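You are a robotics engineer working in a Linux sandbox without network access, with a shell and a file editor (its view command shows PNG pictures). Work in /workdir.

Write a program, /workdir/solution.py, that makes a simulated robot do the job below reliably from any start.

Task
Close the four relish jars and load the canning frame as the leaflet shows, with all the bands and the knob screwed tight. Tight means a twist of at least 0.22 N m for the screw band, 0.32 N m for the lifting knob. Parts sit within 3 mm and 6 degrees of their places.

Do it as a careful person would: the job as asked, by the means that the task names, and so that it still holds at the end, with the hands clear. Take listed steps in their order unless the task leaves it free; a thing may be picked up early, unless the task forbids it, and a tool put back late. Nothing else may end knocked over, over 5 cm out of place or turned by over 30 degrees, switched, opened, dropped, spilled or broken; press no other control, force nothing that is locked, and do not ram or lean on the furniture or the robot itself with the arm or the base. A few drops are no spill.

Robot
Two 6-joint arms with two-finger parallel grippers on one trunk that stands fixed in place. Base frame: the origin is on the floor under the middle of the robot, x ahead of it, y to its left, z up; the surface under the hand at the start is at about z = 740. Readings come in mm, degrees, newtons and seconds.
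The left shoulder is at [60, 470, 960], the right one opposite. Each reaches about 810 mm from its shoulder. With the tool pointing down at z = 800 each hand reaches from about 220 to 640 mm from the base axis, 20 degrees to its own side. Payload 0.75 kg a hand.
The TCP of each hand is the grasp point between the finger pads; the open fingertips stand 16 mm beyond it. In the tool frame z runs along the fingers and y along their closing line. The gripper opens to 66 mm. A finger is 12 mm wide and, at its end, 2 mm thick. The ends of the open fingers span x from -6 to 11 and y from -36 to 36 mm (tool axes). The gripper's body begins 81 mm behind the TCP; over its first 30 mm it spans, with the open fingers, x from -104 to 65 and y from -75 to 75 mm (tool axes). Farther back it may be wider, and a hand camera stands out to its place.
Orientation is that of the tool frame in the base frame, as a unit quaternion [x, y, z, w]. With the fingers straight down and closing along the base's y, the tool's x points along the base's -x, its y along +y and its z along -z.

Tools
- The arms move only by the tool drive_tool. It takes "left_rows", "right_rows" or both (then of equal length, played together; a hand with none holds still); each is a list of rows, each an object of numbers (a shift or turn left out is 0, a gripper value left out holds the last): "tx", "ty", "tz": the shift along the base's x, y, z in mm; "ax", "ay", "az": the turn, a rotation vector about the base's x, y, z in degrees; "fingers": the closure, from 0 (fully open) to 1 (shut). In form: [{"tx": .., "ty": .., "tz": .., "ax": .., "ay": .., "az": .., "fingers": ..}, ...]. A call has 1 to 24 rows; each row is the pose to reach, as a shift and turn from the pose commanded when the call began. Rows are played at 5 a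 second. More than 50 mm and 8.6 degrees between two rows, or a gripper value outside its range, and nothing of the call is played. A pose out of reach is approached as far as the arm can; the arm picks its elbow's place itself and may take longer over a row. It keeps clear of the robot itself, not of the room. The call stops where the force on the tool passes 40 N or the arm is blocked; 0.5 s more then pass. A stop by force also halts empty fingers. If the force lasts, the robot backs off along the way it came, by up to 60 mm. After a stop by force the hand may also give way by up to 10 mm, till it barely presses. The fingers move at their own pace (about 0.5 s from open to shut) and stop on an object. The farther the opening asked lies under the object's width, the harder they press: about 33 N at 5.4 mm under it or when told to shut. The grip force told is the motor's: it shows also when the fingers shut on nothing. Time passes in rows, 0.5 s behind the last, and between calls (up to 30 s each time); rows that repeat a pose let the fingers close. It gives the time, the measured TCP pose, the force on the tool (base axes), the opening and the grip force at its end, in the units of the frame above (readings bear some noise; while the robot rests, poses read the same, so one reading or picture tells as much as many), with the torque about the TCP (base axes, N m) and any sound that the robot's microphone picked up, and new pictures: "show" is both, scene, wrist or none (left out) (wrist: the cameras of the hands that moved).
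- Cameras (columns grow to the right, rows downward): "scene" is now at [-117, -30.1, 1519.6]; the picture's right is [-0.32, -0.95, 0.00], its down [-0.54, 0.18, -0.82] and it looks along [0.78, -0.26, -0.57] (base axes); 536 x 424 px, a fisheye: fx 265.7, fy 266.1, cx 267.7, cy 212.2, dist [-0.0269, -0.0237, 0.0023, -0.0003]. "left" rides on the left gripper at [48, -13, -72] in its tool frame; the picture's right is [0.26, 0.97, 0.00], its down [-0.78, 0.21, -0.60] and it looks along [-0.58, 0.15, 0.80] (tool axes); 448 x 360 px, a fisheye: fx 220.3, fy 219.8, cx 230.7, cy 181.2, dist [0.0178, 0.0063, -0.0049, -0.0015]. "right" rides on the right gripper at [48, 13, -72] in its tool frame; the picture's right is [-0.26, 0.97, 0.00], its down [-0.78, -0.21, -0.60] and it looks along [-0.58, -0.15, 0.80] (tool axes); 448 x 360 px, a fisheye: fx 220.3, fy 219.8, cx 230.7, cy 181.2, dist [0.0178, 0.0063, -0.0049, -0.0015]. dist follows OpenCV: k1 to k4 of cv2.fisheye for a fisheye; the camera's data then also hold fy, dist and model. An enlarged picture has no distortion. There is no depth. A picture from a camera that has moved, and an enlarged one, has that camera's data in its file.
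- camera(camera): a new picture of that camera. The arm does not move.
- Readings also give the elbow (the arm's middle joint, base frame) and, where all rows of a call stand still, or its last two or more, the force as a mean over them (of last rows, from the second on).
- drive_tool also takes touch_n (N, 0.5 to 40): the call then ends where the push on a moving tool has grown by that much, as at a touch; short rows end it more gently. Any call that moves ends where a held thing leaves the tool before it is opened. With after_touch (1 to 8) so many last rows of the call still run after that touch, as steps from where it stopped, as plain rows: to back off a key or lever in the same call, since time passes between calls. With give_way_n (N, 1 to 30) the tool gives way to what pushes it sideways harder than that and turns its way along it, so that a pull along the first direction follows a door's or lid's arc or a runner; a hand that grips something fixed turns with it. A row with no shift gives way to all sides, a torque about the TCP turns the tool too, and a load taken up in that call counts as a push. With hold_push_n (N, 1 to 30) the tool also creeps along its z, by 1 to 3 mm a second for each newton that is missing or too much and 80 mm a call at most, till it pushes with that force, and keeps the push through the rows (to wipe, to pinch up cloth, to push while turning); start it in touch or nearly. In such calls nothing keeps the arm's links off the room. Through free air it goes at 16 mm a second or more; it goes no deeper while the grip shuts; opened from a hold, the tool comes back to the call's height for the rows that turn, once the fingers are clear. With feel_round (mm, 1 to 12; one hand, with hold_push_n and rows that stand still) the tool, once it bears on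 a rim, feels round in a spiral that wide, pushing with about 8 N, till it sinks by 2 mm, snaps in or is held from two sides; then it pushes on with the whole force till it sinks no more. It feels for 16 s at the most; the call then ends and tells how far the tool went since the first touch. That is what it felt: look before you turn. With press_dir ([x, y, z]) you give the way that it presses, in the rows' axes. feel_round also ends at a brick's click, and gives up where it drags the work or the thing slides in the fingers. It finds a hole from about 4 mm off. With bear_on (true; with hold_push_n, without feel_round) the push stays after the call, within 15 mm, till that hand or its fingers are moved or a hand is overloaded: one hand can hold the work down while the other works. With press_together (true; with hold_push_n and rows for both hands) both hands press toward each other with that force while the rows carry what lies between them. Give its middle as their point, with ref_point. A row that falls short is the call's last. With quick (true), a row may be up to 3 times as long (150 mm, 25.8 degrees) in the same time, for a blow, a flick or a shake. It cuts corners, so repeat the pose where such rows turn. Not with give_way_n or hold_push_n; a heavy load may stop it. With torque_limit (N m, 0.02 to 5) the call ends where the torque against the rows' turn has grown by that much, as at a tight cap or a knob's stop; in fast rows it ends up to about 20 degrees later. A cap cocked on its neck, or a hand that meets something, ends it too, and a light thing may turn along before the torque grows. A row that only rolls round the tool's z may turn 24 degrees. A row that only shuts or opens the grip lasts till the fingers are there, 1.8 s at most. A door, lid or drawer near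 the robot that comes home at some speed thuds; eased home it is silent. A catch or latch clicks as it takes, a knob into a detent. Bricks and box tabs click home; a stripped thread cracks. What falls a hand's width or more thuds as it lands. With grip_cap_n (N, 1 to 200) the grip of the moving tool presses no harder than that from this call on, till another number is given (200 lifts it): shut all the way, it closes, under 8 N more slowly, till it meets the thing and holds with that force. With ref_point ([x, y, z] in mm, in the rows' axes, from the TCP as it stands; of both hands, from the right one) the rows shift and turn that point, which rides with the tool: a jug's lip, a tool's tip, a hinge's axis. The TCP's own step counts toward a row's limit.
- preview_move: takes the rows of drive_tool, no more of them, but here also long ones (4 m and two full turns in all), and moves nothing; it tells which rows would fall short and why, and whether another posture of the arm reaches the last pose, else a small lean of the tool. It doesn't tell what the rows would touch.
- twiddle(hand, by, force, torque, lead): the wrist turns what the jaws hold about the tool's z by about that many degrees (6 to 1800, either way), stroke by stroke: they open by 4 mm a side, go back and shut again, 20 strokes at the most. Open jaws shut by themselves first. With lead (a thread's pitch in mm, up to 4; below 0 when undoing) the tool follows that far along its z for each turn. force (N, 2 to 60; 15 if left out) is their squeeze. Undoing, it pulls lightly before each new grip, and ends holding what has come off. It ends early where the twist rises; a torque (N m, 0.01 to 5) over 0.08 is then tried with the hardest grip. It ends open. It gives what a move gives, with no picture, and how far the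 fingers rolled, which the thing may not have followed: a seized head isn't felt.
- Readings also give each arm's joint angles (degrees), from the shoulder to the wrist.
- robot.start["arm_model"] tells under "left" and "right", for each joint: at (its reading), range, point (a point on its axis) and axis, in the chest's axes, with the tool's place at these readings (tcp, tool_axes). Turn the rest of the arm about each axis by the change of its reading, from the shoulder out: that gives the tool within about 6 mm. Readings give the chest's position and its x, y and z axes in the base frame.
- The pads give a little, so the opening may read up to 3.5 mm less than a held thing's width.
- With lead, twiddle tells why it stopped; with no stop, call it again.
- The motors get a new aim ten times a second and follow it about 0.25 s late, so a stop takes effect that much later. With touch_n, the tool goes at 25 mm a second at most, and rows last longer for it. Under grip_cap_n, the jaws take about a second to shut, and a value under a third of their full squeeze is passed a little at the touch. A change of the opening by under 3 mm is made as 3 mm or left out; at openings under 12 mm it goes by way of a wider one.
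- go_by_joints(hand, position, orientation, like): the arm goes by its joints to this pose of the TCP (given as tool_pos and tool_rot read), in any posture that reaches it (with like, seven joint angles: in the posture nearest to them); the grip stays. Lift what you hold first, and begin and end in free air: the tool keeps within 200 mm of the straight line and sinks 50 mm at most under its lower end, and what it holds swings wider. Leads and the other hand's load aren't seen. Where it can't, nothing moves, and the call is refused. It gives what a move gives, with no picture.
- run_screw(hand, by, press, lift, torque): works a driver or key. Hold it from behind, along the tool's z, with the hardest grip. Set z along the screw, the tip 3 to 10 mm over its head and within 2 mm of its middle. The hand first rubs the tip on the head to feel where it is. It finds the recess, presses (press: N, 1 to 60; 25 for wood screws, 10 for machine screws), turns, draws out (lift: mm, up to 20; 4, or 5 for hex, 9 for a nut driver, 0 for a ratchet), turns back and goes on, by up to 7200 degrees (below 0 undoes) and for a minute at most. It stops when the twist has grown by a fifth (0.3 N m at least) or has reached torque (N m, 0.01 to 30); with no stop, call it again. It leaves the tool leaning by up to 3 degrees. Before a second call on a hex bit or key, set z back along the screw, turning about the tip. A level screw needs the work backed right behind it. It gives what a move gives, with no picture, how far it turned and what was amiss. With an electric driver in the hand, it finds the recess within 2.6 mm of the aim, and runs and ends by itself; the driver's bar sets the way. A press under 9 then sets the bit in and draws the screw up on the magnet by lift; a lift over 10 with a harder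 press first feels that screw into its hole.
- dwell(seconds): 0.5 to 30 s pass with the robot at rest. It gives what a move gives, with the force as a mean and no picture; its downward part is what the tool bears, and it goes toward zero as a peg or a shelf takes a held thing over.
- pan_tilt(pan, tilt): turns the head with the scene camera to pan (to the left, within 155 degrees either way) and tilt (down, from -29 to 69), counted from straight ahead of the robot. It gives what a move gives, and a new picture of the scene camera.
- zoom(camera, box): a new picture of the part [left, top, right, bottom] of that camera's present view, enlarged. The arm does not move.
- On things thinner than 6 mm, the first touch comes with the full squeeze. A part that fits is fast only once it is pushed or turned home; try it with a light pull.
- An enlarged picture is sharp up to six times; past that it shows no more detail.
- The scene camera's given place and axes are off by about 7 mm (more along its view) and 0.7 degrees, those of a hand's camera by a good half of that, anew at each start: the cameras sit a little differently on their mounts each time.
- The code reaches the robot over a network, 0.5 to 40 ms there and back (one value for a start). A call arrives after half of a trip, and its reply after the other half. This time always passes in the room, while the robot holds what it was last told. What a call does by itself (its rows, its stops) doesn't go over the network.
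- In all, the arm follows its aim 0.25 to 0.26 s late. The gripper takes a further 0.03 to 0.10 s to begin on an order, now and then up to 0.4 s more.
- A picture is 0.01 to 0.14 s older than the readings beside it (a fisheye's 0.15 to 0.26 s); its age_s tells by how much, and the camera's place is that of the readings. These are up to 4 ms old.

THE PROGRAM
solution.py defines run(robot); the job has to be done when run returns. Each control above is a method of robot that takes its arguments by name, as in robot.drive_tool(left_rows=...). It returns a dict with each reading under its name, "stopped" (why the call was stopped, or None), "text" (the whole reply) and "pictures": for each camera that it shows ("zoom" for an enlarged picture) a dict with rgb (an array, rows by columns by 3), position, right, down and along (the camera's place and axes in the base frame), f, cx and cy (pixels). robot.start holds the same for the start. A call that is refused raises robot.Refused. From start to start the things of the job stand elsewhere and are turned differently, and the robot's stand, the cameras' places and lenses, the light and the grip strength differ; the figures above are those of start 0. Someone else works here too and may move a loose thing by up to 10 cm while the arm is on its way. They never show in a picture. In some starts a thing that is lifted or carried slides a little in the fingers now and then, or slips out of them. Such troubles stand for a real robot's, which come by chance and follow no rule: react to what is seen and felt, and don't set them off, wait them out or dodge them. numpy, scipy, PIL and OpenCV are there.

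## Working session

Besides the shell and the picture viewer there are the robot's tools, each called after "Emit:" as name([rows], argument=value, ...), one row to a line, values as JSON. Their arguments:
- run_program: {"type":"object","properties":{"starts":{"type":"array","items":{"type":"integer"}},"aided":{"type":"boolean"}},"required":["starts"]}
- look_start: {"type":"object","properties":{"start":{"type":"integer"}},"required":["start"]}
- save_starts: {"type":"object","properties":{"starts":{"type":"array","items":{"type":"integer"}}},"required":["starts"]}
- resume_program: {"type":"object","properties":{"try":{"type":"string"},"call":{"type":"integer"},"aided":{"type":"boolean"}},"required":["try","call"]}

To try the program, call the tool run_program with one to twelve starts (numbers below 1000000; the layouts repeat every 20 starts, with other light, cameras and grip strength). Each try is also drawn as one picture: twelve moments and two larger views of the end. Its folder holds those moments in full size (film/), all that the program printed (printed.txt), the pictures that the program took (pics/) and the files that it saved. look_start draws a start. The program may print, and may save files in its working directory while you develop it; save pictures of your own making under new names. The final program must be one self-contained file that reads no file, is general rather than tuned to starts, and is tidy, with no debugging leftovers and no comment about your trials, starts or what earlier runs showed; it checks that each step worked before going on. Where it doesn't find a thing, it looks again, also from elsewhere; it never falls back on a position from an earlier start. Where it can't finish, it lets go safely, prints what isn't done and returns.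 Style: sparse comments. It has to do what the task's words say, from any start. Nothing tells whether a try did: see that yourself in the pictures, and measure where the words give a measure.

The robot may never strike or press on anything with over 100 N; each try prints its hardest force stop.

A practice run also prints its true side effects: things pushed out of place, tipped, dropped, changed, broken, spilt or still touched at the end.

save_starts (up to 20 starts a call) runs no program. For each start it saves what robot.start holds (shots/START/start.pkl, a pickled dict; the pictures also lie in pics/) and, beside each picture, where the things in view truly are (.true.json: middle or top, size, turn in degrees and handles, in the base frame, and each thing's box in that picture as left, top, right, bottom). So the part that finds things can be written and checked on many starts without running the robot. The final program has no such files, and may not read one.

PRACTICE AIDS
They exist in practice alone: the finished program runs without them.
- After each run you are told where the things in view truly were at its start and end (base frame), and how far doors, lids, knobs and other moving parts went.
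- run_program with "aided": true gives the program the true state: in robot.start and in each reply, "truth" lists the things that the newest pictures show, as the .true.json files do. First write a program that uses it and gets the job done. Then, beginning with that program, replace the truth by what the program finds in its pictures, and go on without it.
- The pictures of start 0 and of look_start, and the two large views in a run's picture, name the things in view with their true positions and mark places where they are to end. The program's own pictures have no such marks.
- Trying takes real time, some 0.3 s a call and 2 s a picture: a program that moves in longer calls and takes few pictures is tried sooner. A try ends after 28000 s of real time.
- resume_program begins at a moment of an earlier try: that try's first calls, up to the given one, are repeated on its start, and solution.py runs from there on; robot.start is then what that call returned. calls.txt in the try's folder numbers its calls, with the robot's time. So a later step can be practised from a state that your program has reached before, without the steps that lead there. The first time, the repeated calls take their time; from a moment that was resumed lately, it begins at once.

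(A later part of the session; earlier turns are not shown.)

Emit:
run_program(starts=[2,5,7,8,11,17], aided=true)

```text
start 2: the program ran to its end; ended at 132 s after 95 calls; force stops 0; side effects: none; picture: runs/008_start2/film.png
truly, at the start (base frame, mm): canning frame base middle [556.0, -20.0, 799.0], turned -95.0 degrees; jar spacer plate middle [578.0, 177.0, 765.0], turned -83.0 degrees; corn relish jar middle [726.0, 340.0, 778.0], turned 140.0 degrees; sealing ring middle [430.0, 224.0, 742.0], turned -100.0 degrees; jar lid middle [406.0, -493.0, 746.0], turned -99.0 degrees; corn relish jar middle [494.0, 443.0, 778.0], turned 149.0 degrees; sealing ring middle [425.0, 87.0, 750.0], turned -90.0 degrees; jar lid middle [526.0, -505.0, 746.0], turned 17.0 degrees; corn relish jar middle [603.0, 322.0, 778.0], turned -8.0 degrees; sealing ring middle [425.0, 9.0, 750.0], turned -90.0 degrees; jar lid middle [439.0, -377.0, 746.0], turned 67.0 degrees; corn relish jar middle [417.0, 334.0, 778.0], turned -170.0 degrees; sealing ring middle [423.0, -65.0, 750.0], turned -84.0 degrees; jar lid middle [490.0, -254.0, 746.0], turned 4.0 degrees; hold-down cross middle [630.0, -230.0, 749.0], turned -90.0 degrees; screw band middle [403.0, -171.0, 749.0], turned -19.0 degrees
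truly, at the end (base frame, mm): canning frame base middle [556.0, -20.0, 799.0], turned -95.0 degrees; jar spacer plate middle [578.0, 177.0, 765.0], turned -83.0 degrees; corn relish jar middle [726.0, 340.0, 778.0], turned 140.0 degrees; sealing ring middle [430.0, 224.0, 742.0], turned -100.0 degrees; jar lid middle [406.0, -493.0, 746.0], turned -99.0 degrees; corn relish jar middle [494.0, 443.0, 778.0], turned 149.0 degrees; sealing ring middle [425.0, 87.0, 750.0], turned -90.0 degrees; jar lid middle [526.0, -505.0, 746.0], turned 17.0 degrees; corn relish jar middle [603.0, 322.0, 778.0], turned -8.0 degrees; sealing ring middle [425.0, 9.0, 750.0], turned -90.0 degrees; jar lid middle [439.0, -377.0, 746.0], turned 67.0 degrees; corn relish jar middle [417.0, 334.0, 778.0], turned -170.0 degrees; jar lid middle [490.0, -254.0, 746.0], turned 4.0 degrees; hold-down cross middle [630.0, -230.0, 749.0], turned -90.0 degrees; screw band middle [403.0, -171.0, 749.0], turned -19.0 degrees; screw band middle [583.0, -341.0, 749.0], turned -93.0 degrees

start 5: the program ran to its end; ended at 143 s after 96 calls; force stops 0; side effects: none; picture: runs/008_start5/film.png
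truly, at the start (base frame, mm): canning frame base middle [577.0, 134.0, 799.0], turned -98.0 degrees; jar spacer plate middle [595.0, 333.0, 765.0], turned -93.0 degrees; corn relish jar middle [641.0, 476.0, 778.0], turned 145.0 degrees; sealing ring middle [426.0, 301.0, 750.0], turned -91.0 degrees; jar lid middle [595.0, -231.0, 746.0], turned -33.0 degrees; corn relish jar middle [609.0, 600.0, 778.0], turned 152.0 degrees; sealing ring middle [427.0, 223.0, 750.0], turned -89.0 degrees; jar lid middle [411.0, -31.0, 746.0], turned -126.0 degrees; corn relish jar middle [429.0, 390.0, 778.0], turned -114.0 degrees; sealing ring middle [423.0, 158.0, 750.0], turned -93.0 degrees; jar lid middle [597.0, -331.0, 746.0], turned 40.0 degrees; corn relish jar middle [542.0, 483.0, 778.0], turned -174.0 degrees; sealing ring middle [404.0, 77.0, 748.0], turned -93.0 degrees; jar lid middle [412.0, -176.0, 746.0], turned 177.0 degrees; hold-down cross middle [626.0, -102.0, 749.0], turned -93.0 degrees; screw band middle [498.0, -18.0, 749.0], turned 79.0 degrees
truly, at the end (base frame, mm): canning frame base middle [577.0, 134.0, 799.0], turned -98.0 degrees; jar spacer plate middle [595.0, 333.0, 765.0], turned -93.0 degrees; corn relish jar middle [641.0, 476.0, 778.0], turned 145.0 degrees; sealing ring middle [426.0, 301.0, 750.0], turned -91.0 degrees; jar lid middle [595.0, -231.0, 746.0], turned -33.0 degrees; corn relish jar middle [609.0, 600.0, 778.0], turned 152.0 degrees; sealing ring middle [427.0, 223.0, 750.0], turned -89.0 degrees; jar lid middle [411.0, -31.0, 746.0], turned -126.0 degrees; corn relish jar middle [429.0, 390.0, 778.0], turned -114.0 degrees; sealing ring middle [423.0, 158.0, 750.0], turned -93.0 degrees; jar lid middle [597.0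, -331.0, 746.0], turned 40.0 degrees; corn relish jar middle [542.0, 483.0, 778.0], turned -174.0 degrees; sealing ring middle [404.0, 77.0, 748.0], turned -93.0 degrees; jar lid middle [412.0, -176.0, 746.0], turned 177.0 degrees; hold-down cross middle [626.0, -102.0, 749.0], turned -93.0 degrees; screw band middle [498.0, -18.0, 749.0], turned 79.0 degrees

start 7: the program ran to its end; ended at 136 s after 95 calls; force stops 0; side effects: none; picture: runs/008_start7/film.png
truly, at the start (base frame, mm): canning frame base middle [582.0, 68.0, 799.0], turned -109.0 degrees; jar spacer plate middle [612.0, 299.0, 765.0], turned -87.0 degrees; corn relish jar middle [737.0, 431.0, 778.0], turned -175.0 degrees; sealing ring middle [439.0, 318.0, 742.0], turned -87.0 degrees; jar lid middle [395.0, -87.0, 746.0], turned 64.0 degrees; corn relish jar middle [437.0, 517.0, 778.0], turned 26.0 degrees; sealing ring middle [447.0, 227.0, 748.0], turned -88.0 degrees; jar lid middle [492.0, -294.0, 746.0], turned 84.0 degrees; corn relish jar middle [442.0, 405.0, 778.0], turned 39.0 degrees; sealing ring middle [408.0, 110.0, 749.0], turned -87.0 degrees; jar lid middle [420.0, -264.0, 746.0], turned -74.0 degrees; corn relish jar middle [679.0, 532.0, 778.0], turned -92.0 degrees; sealing ring middle [403.0, 6.0, 746.0], turned -95.0 degrees; jar lid middle [443.0, -389.0, 746.0], turned -91.0 degrees; hold-down cross middle [628.0, -132.0, 749.0], turned -85.0 degrees; screw band middle [723.0, -309.0, 749.0], turned 158.0 degrees
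truly, at the end (base frame, mm): canning frame base middle [582.0, 68.0, 799.0], turned -109.0 degrees; jar spacer plate middle [612.0, 299.0, 765.0], turned -87.0 degrees; corn relish jar middle [737.0, 431.0, 778.0], turned -175.0 degrees; sealing ring middle [439.0, 318.0, 742.0], turned -87.0 degrees; jar lid middle [395.0, -87.0, 746.0], turned 64.0 degrees; corn relish jar middle [437.0, 517.0, 778.0], turned 26.0 degrees; sealing ring middle [447.0, 227.0, 748.0], turned -88.0 degrees; jar lid middle [492.0, -294.0, 746.0], turned 84.0 degrees; corn relish jar middle [442.0, 405.0, 778.0], turned 39.0 degrees; sealing ring middle [408.0, 110.0, 749.0], turned -87.0 degrees; jar lid middle [420.0, -264.0, 746.0], turned -74.0 degrees; corn relish jar middle [679.0, 532.0, 778.0], turned -92.0 degrees; sealing ring middle [403.0, 6.0, 746.0], turned -95.0 degrees; jar lid middle [443.0, -389.0, 746.0], turned -91.0 degrees; hold-down cross middle [628.0, -132.0, 749.0], turned -85.0 degrees; screw band middle [723.0, -309.0, 749.0], turned 158.0 degrees

start 8: the program ran to its end; ended at 123 s after 95 calls; force stops 0; side effects: none; picture: runs/008_start8/film.png
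truly, at the start (base frame, mm): canning frame base middle [591.0, -68.0, 799.0], turned -86.0 degrees; jar spacer plate middle [576.0, 154.0, 765.0], turned -79.0 degrees; corn relish jar middle [487.0, 307.0, 778.0], turned 37.0 degrees; sealing ring middle [424.0, 157.0, 747.0], turned -89.0 degrees; jar lid middle [430.0, -292.0, 746.0], turned -80.0 degrees; corn relish jar middle [636.0, 338.0, 778.0], turned -53.0 degrees; sealing ring middle [427.0, 46.0, 750.0], turned -94.0 degrees; jar lid middle [485.0, -410.0, 746.0], turned 166.0 degrees; corn relish jar middle [733.0, 304.0, 778.0], turned 26.0 degrees; sealing ring middle [425.0, -41.0, 750.0], turned -90.0 degrees; jar lid middle [393.0, -395.0, 746.0], turned 54.0 degrees; corn relish jar middle [400.0, 301.0, 778.0], turned -172.0 degrees; sealing ring middle [405.0, -137.0, 746.0], turned -91.0 degrees; jar lid middle [619.0, -577.0, 746.0], turned -69.0 degrees; hold-down cross middle [624.0, -258.0, 749.0], turned -83.0 degrees; screw band middle [503.0, -221.0, 749.0], turned 94.0 degrees
truly, at the end (base frame, mm): canning frame base middle [591.0, -68.0, 799.0], turned -86.0 degrees; jar spacer plate middle [576.0, 154.0, 765.0], turned -79.0 degrees; corn relish jar middle [487.0, 307.0, 778.0], turned 37.0 degrees; sealing ring middle [424.0, 157.0, 747.0], turned -89.0 degrees; jar lid middle [430.0, -292.0, 746.0], turned -80.0 degrees; corn relish jar middle [636.0, 338.0, 778.0], turned -53.0 degrees; sealing ring middle [427.0, 46.0, 750.0], turned -94.0 degrees; jar lid middle [485.0, -410.0, 746.0], turned 166.0 degrees; corn relish jar middle [733.0, 304.0, 778.0], turned 26.0 degrees; sealing ring middle [425.0, -41.0, 750.0], turned -90.0 degrees; jar lid middle [393.0, -395.0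, 746.0], turned 54.0 degrees; corn relish jar middle [400.0, 301.0, 778.0], turned -172.0 degrees; sealing ring middle [405.0, -137.0, 746.0], turned -91.0 degrees; jar lid middle [619.0, -577.0, 746.0], turned -69.0 degrees; hold-down cross middle [624.0, -258.0, 749.0], turned -83.0 degrees; screw band middle [503.0, -221.0, 749.0], turned 94.0 degrees

start 11: the program ran to its end; ended at 124 s after 95 calls; force stops 0; side effects: none; picture: runs/008_start11/film.png
truly, at the start (base frame, mm): canning frame base middle [497.0, -33.0, 799.0], turned -91.0 degrees; jar spacer plate middle [494.0, 204.0, 765.0], turned -98.0 degrees; corn relish jar middle [599.0, 361.0, 778.0], turned 7.0 degrees; sealing ring middle [346.0, 191.0, 746.0], turned -85.0 degrees; jar lid middle [351.0, -257.0, 746.0], turned 1.0 degrees; corn relish jar middle [512.0, 387.0, 778.0], turned 40.0 degrees; sealing ring middle [305.0, 79.0, 748.0], turned -85.0 degrees; jar lid middle [308.0, -166.0, 746.0], turned 59.0 degrees; corn relish jar middle [349.0, 320.0, 778.0], turned 98.0 degrees; sealing ring middle [325.0, 2.0, 750.0], turned -92.0 degrees; jar lid middle [326.0, -511.0, 746.0], turned -37.0 degrees; corn relish jar middle [372.0, 407.0, 778.0], turned -90.0 degrees; sealing ring middle [302.0, -81.0, 747.0], turned -92.0 degrees; jar lid middle [540.0, -452.0, 746.0], turned -59.0 degrees; hold-down cross middle [530.0, -230.0, 749.0], turned -90.0 degrees; screw band middle [309.0, -384.0, 749.0], turned 157.0 degrees
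truly, at the end (base frame, mm): canning frame base middle [497.0, -33.0, 799.0], turned -91.0 degrees; jar spacer plate middle [494.0, 204.0, 765.0], turned -98.0 degrees; corn relish jar middle [599.0, 361.0, 778.0], turned 7.0 degrees; sealing ring middle [346.0, 191.0, 746.0], turned -85.0 degrees; jar lid middle [351.0, -257.0, 746.0], turned 1.0 degrees; corn relish jar middle [512.0, 387.0, 778.0], turned 40.0 degrees; sealing ring middle [305.0, 79.0, 748.0], turned -85.0 degrees; jar lid middle [308.0, -166.0, 746.0], turned 59.0 degrees; corn relish jar middle [349.0, 320.0, 778.0], turned 98.0 degrees; sealing ring middle [325.0, 2.0, 750.0], turned -92.0 degrees; jar lid middle [326.0, -511.0, 746.0], turned -37.0 degrees; corn relish jar middle [372.0, 407.0, 778.0], turned -90.0 degrees; sealing ring middle [302.0, -81.0, 747.0], turned -92.0 degrees; jar lid middle [540.0, -452.0, 746.0], turned -59.0 degrees; hold-down cross middle [530.0, -230.0, 749.0], turned -90.0 degrees; screw band middle [309.0, -384.0, 749.0], turned 157.0 degrees

start 17: the program ran to its end; ended at 136 s after 96 calls; force stops 0; side effects: none; picture: runs/008_start17/film.png
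truly, at the start (base frame, mm): canning frame base middle [611.0, -22.0, 799.0], turned -88.0 degrees; jar spacer plate middle [581.0, 173.0, 765.0], turned -6.0 degrees; corn relish jar middle [490.0, 315.0, 778.0], turned -94.0 degrees; sealing ring middle [407.0, 167.0, 749.0], turned -91.0 degrees; jar lid middle [497.0, -221.0, 746.0], turned -85.0 degrees; corn relish jar middle [735.0, 312.0, 778.0], turned 172.0 degrees; sealing ring middle [445.0, 86.0, 748.0], turned -84.0 degrees; jar lid middle [405.0, -146.0, 746.0], turned -128.0 degrees; corn relish jar middle [575.0, 330.0, 778.0], turned -178.0 degrees; sealing ring middle [442.0, 19.0, 749.0], turned -91.0 degrees; jar lid middle [402.0, -317.0, 746.0], turned -62.0 degrees; corn relish jar middle [388.0, 306.0, 778.0], turned 71.0 degrees; sealing ring middle [445.0, -65.0, 748.0], turned -84.0 degrees; jar lid middle [404.0, -490.0, 746.0], turned 94.0 degrees; hold-down cross middle [630.0, -230.0, 749.0], turned -90.0 degrees; screw band middle [713.0, -397.0, 749.0], turned 31.0 degrees
truly, at the end (base frame, mm): canning frame base middle [611.0, -22.0, 799.0], turned -88.0 degrees; jar spacer plate middle [581.0, 173.0, 765.0], turned -6.0 degrees; corn relish jar middle [490.0, 315.0, 778.0], turned -94.0 degrees; sealing ring middle [407.0, 167.0, 749.0], turned -91.0 degrees; jar lid middle [497.0, -221.0, 746.0], turned -85.0 degrees; corn relish jar middle [735.0, 312.0, 778.0], turned 172.0 degrees; sealing ring middle [445.0, 86.0, 748.0], turned -84.0 degrees; jar lid middle [405.0, -146.0, 746.0], turned -128.0 degrees; corn relish jar middle [575.0, 330.0, 778.0], turned -178.0 degrees; jar lid middle [402.0, -317.0, 746.0], turned -62.0 degrees; corn relish jar middle [388.0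, 306.0, 778.0], turned 71.0 degrees; jar lid middle [404.0, -490.0, 746.0], turned 94.0 degrees; hold-down cross middle [630.0, -230.0, 749.0], turned -90.0 degrees; screw band middle [713.0, -397.0, 749.0], turned 31.0 degrees; screw band middle [623.0, -433.0, 749.0], turned -123.0 degrees; screw band middle [527.0, -428.0, 749.0], turned 89.0 degrees
```

```bash
cd /workdir; ls runs; du -sh runs; df -h . | tail -1
```

```text
002_start1
003_start1
004_start1
005_start1
006_start1
007_start1
008_start11
008_start17
008_start2
008_start5
008_start7
008_start8
313M	runs
/dev/vda        252G  1.7G   80G   3% /
```

```bash
cd /workdir && ls -la . src dev runs && cat src/*.py
```

```text
.:
total 48
drwxr-xr-x  9 agent agent 4096 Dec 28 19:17 .
drwxr-xr-x 22 root  root  4096 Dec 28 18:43 ..
drwxr-xr-x  2 agent agent 4096 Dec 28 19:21 dev
drwxr-xr-x  2 agent agent 4096 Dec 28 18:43 pics
drwxr-xr-x 14 agent agent 4096 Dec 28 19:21 runs
drwxr-xr-x 22 agent agent 4096 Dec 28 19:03 shots
-rw-r--r--  1 agent agent 6248 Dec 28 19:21 solution.py
drwxr-xr-x  2 agent agent 4096 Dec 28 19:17 src
drwxr-xr-x  3 agent agent 4096 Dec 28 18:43 start0
drwxr-xr-x  2 agent agent 4096 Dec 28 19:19 tmp

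dev:
total 56
drwxr-xr-x 2 agent agent 4096 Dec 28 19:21 .
drwxr-xr-x 9 agent agent 4096 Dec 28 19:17 ..
-rw-r--r-- 1 agent agent 3596 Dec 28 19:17 dims.py
-rw-r--r-- 1 agent agent  721 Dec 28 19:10 dump.py
-rw-r--r-- 1 agent agent 1573 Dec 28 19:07 e1.py
-rw-r--r-- 1 agent agent 2135 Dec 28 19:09 e2.py
-rw-r--r-- 1 agent agent 2081 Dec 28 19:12 e3.py
-rw-r--r-- 1 agent agent 1939 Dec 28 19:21 e4.py
-rw-r--r-- 1 agent agent 1052 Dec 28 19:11 kin0.py
-rw-r--r-- 1 agent agent 3257 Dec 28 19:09 lib0.py
-rw-r--r-- 1 agent agent 3268 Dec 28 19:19 load.py
-rw-r--r-- 1 agent agent  427 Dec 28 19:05 mont.py
-rw-r--r-- 1 agent agent 1107 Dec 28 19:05 stats.py
-rw-r--r-- 1 agent agent 1593 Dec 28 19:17 util.py

runs:
total 56
drwxr-xr-x 14 agent agent 4096 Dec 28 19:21 .
drwxr-xr-x  9 agent agent 4096 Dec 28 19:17 ..
drwxr-xr-x  3 agent agent 4096 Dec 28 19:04 002_start1
drwxr-xr-x  4 agent agent 4096 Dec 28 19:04 003_start1
drwxr-xr-x  4 agent agent 4096 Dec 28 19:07 004_start1
drwxr-xr-x  4 agent agent 4096 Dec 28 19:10 005_start1
drwxr-xr-x  4 agent agent 4096 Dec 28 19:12 006_start1
drwxr-xr-x  4 agent agent 4096 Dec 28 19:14 007_start1
drwxr-xr-x  4 agent agent 4096 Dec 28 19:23 008_start11
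drwxr-xr-x  4 agent agent 4096 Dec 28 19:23 008_start17
drwxr-xr-x  4 agent agent 4096 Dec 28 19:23 008_start2
drwxr-xr-x  4 agent agent 4096 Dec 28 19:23 008_start5
drwxr-xr-x  4 agent agent 4096 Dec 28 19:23 008_start7
drwxr-xr-x  4 agent agent 4096 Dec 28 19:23 008_start8

src:
total 28
drwxr-xr-x 2 agent agent 4096 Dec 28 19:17 .
drwxr-xr-x 9 agent agent 4096 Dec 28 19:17 ..
-rw-r--r-- 1 agent agent 1577 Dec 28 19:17 a_geom.py
-rw-r--r-- 1 agent agent 2586 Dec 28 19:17 b_shapes.py
-rw-r--r-- 1 agent agent 9788 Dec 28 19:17 c_vision.py
import cv2
import numpy as np
from scipy.spatial.transform import Rotation

TABLE = 740.0
UP = np.array([0.0, 0.0, 1.0])


# ---------------------------------------------------------------- geometry

def rot(vector):
    return Rotation.from_rotvec(np.radians(vector)).as_matrix()


def rotvec(R):
    return np.degrees(Rotation.from_matrix(R).as_rotvec())


def frame(p=(0, 0, 0), R=None):
    T = np.eye(4)
    T[:3, 3] = p
    if R is not None:
        T[:3, :3] = R
    return T


def standing(x, y, z=TABLE, yaw=0.0):
    return frame((x, y, z), rot((0, 0, yaw)))


def inv(T):
    return frame(-T[:3, :3].T @ T[:3, 3], T[:3, :3].T)


def apply(T, P):
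    return np.asarray(P, float) @ T[:3, :3].T + T[:3, 3]


def unit(v):
    return v / np.maximum(np.linalg.norm(v, axis=-1, keepdims=True), 1e-9)


def norm(v):
    return float(np.linalg.norm(v))


def nudged(T, step):
    """The frame shifted (mm) and turned about its origin (degrees), in outer axes."""
    return frame(T[:3, 3] + step[:3], rot(step[3:]) @ T[:3, :3])


def offset(T, origin):
    return np.r_[T[:3, 3] - origin[:3, 3], rotvec(T[:3, :3] @ origin[:3, :3].T)]


def yaw_of(T):
    return float(np.degrees(np.arctan2(T[1, 0] - T[0, 1], T[0, 0] + T[1, 1])))


def lean_of(T):
    return float(np.degrees(np.arccos(np.clip(T[2, 2], -1, 1))))


def wrap(angle, period=360.0):
    return (angle + period / 2) % period - period / 2


def bearing(v):
    return float(np.degrees(np.arctan2(v[1], v[0])))


def heading(angle):
    return np.array([np.cos(np.radians(angle)), np.sin(np.radians(angle)), 0.0])


# ---------------------------------------------------------------- the parts' shapes

GROUND, METAL, BLUE, GLASS, YELLOW, RED, WHITE, GOLD, BLACK, SHADE = range(10)
COLOURS = np.array([(1, 1, 1), (1.2, 1.1, 1.08), (.35, .48, .8), (1.12, 1.25, 1.18), (1.35, 1.1, .3),
                    (1.35, .45, .35), (1.9, 1.8, 1.7), (1.15, .88, .35), (.33, .3, .3), (.5, .5, .48)])


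def circle(r, z, x=0.0, y=0.0, n=72):
    a = (np.arange(n) + .5) * 2 * np.pi / n
    c, s = np.cos(a), np.sin(a)
    return np.c_[x + r * c, y + r * s, np.full(n, z)], np.c_[-s, c, 0 * a]


def segment(a, b, n):
    a, b = np.array(a, float), np.array(b, float)
    return a + np.outer((np.arange(n) + .5) / n, b - a), np.tile(unit(b - a), (n, 1))


def flanks(eye, r, z0, z1, n):
    """The two outlines of an upright cylinder as seen from the eye."""
    spread = np.degrees(np.arccos(min(1.0, r / max(norm(eye[:2]), 1e-6))))
    sides = [r * heading(bearing(eye) + s * spread) for s in (-1, 1)]
    return [segment(p + z0 * UP, p + z1 * UP, n) for p in sides]


def fourfold(curves):
    turns = [rot((0, 0, 90 * k)).T for k in range(4)]
    return [(P @ R, D @ R) for R in turns for P, D in curves]


class Shape:
    """Edges and materials of a part; its origin is the middle of its underside."""
    GRAIN = 0.2

    def __init__(self, radius, height, sections, curves, cylinders=(), solid=None):
        self.radius, self.height, self.cylinders, self.solid = radius, height, cylinders, solid
        self.curves = curves
        self.grid = np.zeros((int(height / self.GRAIN) + 3, int(radius / self.GRAIN) + 3), np.uint8)
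        for material, outline in sections:
            if len(outline) == 4 and np.isscalar(outline[0]):
                r0, r1, z0, z1 = outline
                outline = [(r0, z0), (r1, z0), (r1, z1), (r0, z1)]
            corners = np.round((np.array(outline) / self.GRAIN + (0, 1)) * 16).astype(np.int32)
            cv2.fillPoly(self.grid, [corners], material, shift=4)

    def edges(self, eye):
        curves = self.curves + [c for wall in self.cylinders for c in flanks(eye, *wall)]
        return np.vstack([c[0] for c in curves]), np.vstack([c[1] for c in curves])

    def material(self, P):
        rows = np.clip(P[..., 2] / self.GRAIN + 1.5, 0, self.grid.shape[0] - 1).astype(int)
        cols = np.minimum(np.hypot(P[..., 0], P[..., 1]) / self.GRAIN + .5, self.grid.shape[1] - 1).astype(int)
        found = self.grid[rows, cols]
        if self.solid:
            found = np.maximum(found, self.solid(P[..., 0], np.abs(P[..., 1]), P[..., 2]))
        return found


# ---------------------------------------------------------------- fitting shapes to pictures

class Part:
    def __init__(self, kind, pose, shape=None):
        self.kind, self.pose = kind, pose
        self.shape = shape or SHAPES[kind]

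    @property
    def at(self):
        return self.pose[:3, 3]


class View:
    """A picture, scaled so that the table is neutral grey, and the camera's pose."""

    def __init__(self, picture, grey=(1.0, 1.0, 1.0)):
        self.rgb = cv2.GaussianBlur(picture["rgb"].astype(np.float32), (0, 0), .7) / np.float32(grey)
        self.size = np.array(self.rgb.shape[1::-1])
        self.focal = np.array([picture["f"], picture.get("fy", picture["f"])])
        self.centre = np.array([picture["cx"], picture["cy"]])
        self.dist = picture.get("dist")
        axes = np.array([picture["right"], picture["down"], picture["along"]]).T
        self.pose = frame(picture["position"], Rotation.from_matrix(axes).as_matrix())
        self.clear = cv2.erode((picture["rgb"].max(2) > 6).astype(np.uint8), np.ones((5, 5), np.uint8),
                               borderValue=0)

    @property
    def eye(self):
        return self.pose[:3, 3]

    def pixels(self, P):
        P = (P - self.eye) @ self.pose[:3, :3]
        if self.dist is None:
            scale = 1 / np.maximum(P[..., 2], 1e-3)
        else:
            r = np.maximum(np.hypot(P[..., 0], P[..., 1]), 1e-6)
            t = np.minimum(np.arctan2(r, P[..., 2]), 1.5)
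            scale = t * np.polyval(np.r_[self.dist[::-1], 1], t * t) / r
        return P[..., :2] * scale[..., None] * self.focal + self.centre

    def sample(self, uv, image=None):
        uv = np.clip(uv, -9, 9999).astype(np.float32)
        return cv2.remap(self.rgb if image is None else image, uv[..., 0], uv[..., 1], cv2.INTER_LINEAR)

    def shows(self, uv):
        return self.sample(uv.reshape(-1, uv.shape[-2], 2), self.clear).reshape(uv.shape[:-1]) > 0


def first_hits(eye, P, parts):
    """Material, owner and depth beyond P of what the rays from the eye through P meet."""
    depths = np.r_[np.arange(-110, -14, 1.5), np.arange(-14, 14, .5), np.arange(14, 90, 1.5)]
    rays = unit(P - eye)
    material, owner, depth = np.zeros(len(P), int), np.full(len(P), -1), np.full(len(P), 1e3)
    for k, part in enumerate(parts):
        shape = part.shape
        to_middle = apply(part.pose, (0, 0, shape.height / 2)) - P
        reach = np.hypot(shape.radius, shape.height / 2)
        near = np.flatnonzero((np.linalg.norm(np.cross(to_middle, rays), axis=1) < reach)
                              & (np.abs(np.sum(to_middle * rays, 1)) < reach + 110))
        if not len(near):
            continue
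        start, way = apply(inv(part.pose), P[near]), rays[near] @ part.pose[:3, :3]
        met = shape.material(start[:, None] + way[:, None] * depths[:, None])
        first = (met > 0).argmax(1)
        met = met[np.arange(len(near)), first]
        nearer = (met > 0) & (depths[first] < depth[near])
        i = near[nearer]
        material[i], owner[i], depth[i] = met[nearer], k, depths[first][nearer]
    return material, owner, depth


class Outline:
    """The edge points of a part that a view should show, and the colour step at each."""

    def __init__(self, view, part, others=()):
        self.view, self.part = view, part
        parts = [part] + [p for p in others if p is not part]
        local, along = part.shape.edges(apply(inv(part.pose), view.eye))
        self.index = np.flatnonzero(view.shows(view.pixels(apply(part.pose, local))[None])[0])
        local, along = local[self.index], along[self.index]
        P = apply(part.pose, local)
        side = unit(np.cross(P - view.eye, along @ part.pose[:3, :3].T))
        (m0, o0, d0), (m1, o1, d1) = (first_hits(view.eye, P + s * .4 * side, parts) for s in (1, -1))
        keep = (np.where(d0 < d1, o0, o1) == 0) & (np.minimum(d0, d1) < 4) & (np.maximum(d0, d1) > -1) & (m0 != m1)
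        step = (COLOURS[m0] - COLOURS[m1])[keep]
        hue = step - step.mean(1, keepdims=True)
        tinted = np.linalg.norm(hue, axis=1) > .25
        step[tinted] = hue[tinted] + .15 * (step - hue)[tinted]
        self.cue = unit(step)
        self.either_way = (np.maximum(m0, m1)[keep] <= GLASS) & (m0[keep] != BLUE) & (m1[keep] != BLUE)
        self.cue[self.either_way] = 3 ** -.5
        self.index, self.local = self.index[keep], local[keep]
        self.along, self.side = along[keep], side[keep] @ part.pose[:3, :3]

    def __len__(self):
        return len(self.local)

    def project(self):
        pose, view = self.part.pose, self.view
        P = apply(pose, self.local)
        uv = view.pixels(P)
        slope = np.stack([view.pixels(P + .1 * e) - uv for e in np.eye(3)], 2) * 10
        tangent = unit(np.einsum("nij,nj->ni", slope, self.along @ pose[:3, :3].T))
        normal = tangent[:, ::-1] * (1, -1)
        gain = np.einsum("ni,nij->nj", normal, slope)
        sign = np.sign(np.sum(gain * (self.side @ pose[:3, :3].T), 1))[:, None]
        return P, uv, normal * sign, gain * sign

    def strength(self, ahead, behind):
        rise = np.sum((ahead - behind) * self.cue[:, None], 2) / ((ahead + behind).mean(2) / 2 + .25)
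        return np.where(self.either_way[:, None], np.abs(rise), rise)

    def measure(self, span):
        """For each point, how many pixels off its edge lies, and how distinct it is."""
        P, uv, normal, gain = self.project()
        steps = np.arange(-span - 2, span + 3.)
        spots = uv[:, None] + normal[:, None] * steps[:, None]
        colours, shown = self.view.sample(spots), self.view.shows(spots)
        rise = np.sum((colours[:, 2:] - colours[:, :-2]) * self.cue[:, None], 2)
        rise /= colours.mean((1, 2))[:, None] + .25
        rise = np.where(self.either_way[:, None], np.abs(rise), rise) * shown[:, 1:-1]
        peak = (rise[:, 1:-1] >= rise[:, :-2]) & (rise[:, 1:-1] > rise[:, 2:])
        best = (rise[:, 1:-1] * peak * np.exp(-.5 * (steps[2:-2] / span) ** 2)).argmax(1)
        n = np.arange(len(P))
        a, b, c = (rise[n, best + k] for k in range(3))
        off = steps[best + 2] + np.clip(.5 * (c - a) / np.maximum(2 * b - a - c, 1e-6), -.5, .5)
        return P, gain, off, np.clip(b * peak[n, best] / .08 - .25, 0, 1)

    def support(self):
        """The share of the points that lie on an edge of the right kind."""
        if len(self) < 8:
            return 0.0
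        _, _, off, clarity = self.measure(4)
        return float(np.mean(clarity * (np.abs(off) < 1.5)))

    def scores(self, shifts, width):
        """Edge evidence for the part moved by each of the shifts."""
        P, _, normal, _ = self.project()
        uv = self.view.pixels(P[:, None] + shifts)
        image = cv2.GaussianBlur(self.view.rgb, (0, 0), .6 * width)
        ahead, behind = (self.view.sample(uv + s * width * normal[:, None], image) for s in (1, -1))
        return np.mean(np.tanh(self.strength(ahead, behind) / .25) * self.view.shows(uv), 0)


def square_grid(half, step):
    ticks = np.arange(-half, half + step / 2, step)
    x, y = np.meshgrid(ticks, ticks)
    return np.c_[x.ravel(), y.ravel(), np.zeros(x.size)]


def seek(view, part, others, half):
    """The level shift, up to half either way, that lays the part best on the picture."""
    outline = Outline(view, part, others)
    if len(outline) < 8:
        return np.zeros(3), 0.0
    step = max(1.0, half / 14)
    shifts = square_grid(half, step)
    width = max(1.5, step * view.focal[0] / norm(part.at - view.eye))
    scores = outline.scores(shifts, width)
    return shifts[scores.argmax()], float(scores.max())


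def fit(view, loose, others=(), camera=None, spans=(8, 6, 4, 3, 2, 2)):
    """Moves parts, and the camera if it is given a prior, till their edges lie on the picture's.

    loose maps each part to its prior: (pose, spread of the six coordinates).
    Returns the outline of each part and the spread that is left."""
    parts = list(loose)
    priors = [loose[p] for p in parts] + ([camera] if camera else [])
    stiffness = np.concatenate([1 / np.square(np.array(s, float)) for _, s in priors])
    scene = parts + [p for p in others if p not in loose]
    outlines, hessian = {}, np.diag(stiffness)
    for turn, span in enumerate(spans):
        if turn in (0, len(spans) // 2):
            outlines = {p: Outline(view, p, scene) for p in parts}
        rows, offs, weights = [], [], []
        for k, part in enumerate(parts):
            if not len(outlines[part]):
                continue
            P, gain, off, clarity = outlines[part].measure(span)
            row = np.zeros((len(P), len(stiffness)))
            row[:, 6 * k:6 * k + 6] = np.c_[gain, np.radians(np.cross(P - part.at, gain))]
            if camera:
                row[:, -6:] = -np.c_[gain, np.radians(np.cross(P - view.eye, gain))]
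            rows.append(row), offs.append(off), weights.append(clarity)
        if not rows:
            break
        A, off, clarity = np.vstack(rows), np.concatenate(offs), np.concatenate(weights)
        poses = [p.pose for p in parts] + [view.pose]
        strayed = np.concatenate([offset(T, prior[0]) for T, prior in zip(poses, priors)])
        step = np.zeros(len(stiffness))
        for scale in np.array([.8, .5, .35, .3]) * span:
            w = clarity / (1 + ((off - A @ step) / scale) ** 2) ** 2 / max(1.0, span / 3) ** 2
            hessian = A.T @ (A * w[:, None]) + np.diag(stiffness)
            step = np.linalg.solve(hessian, A.T @ (w * off) - stiffness * strayed)
        for k, part in enumerate(parts):
            part.pose = nudged(part.pose, step[6 * k:6 * k + 6])
        if camera:
            view.pose = nudged(view.pose, step[-6:])
    return outlines, np.sqrt(np.diag(np.linalg.inv(hessian))).reshape(-1, 6)
```

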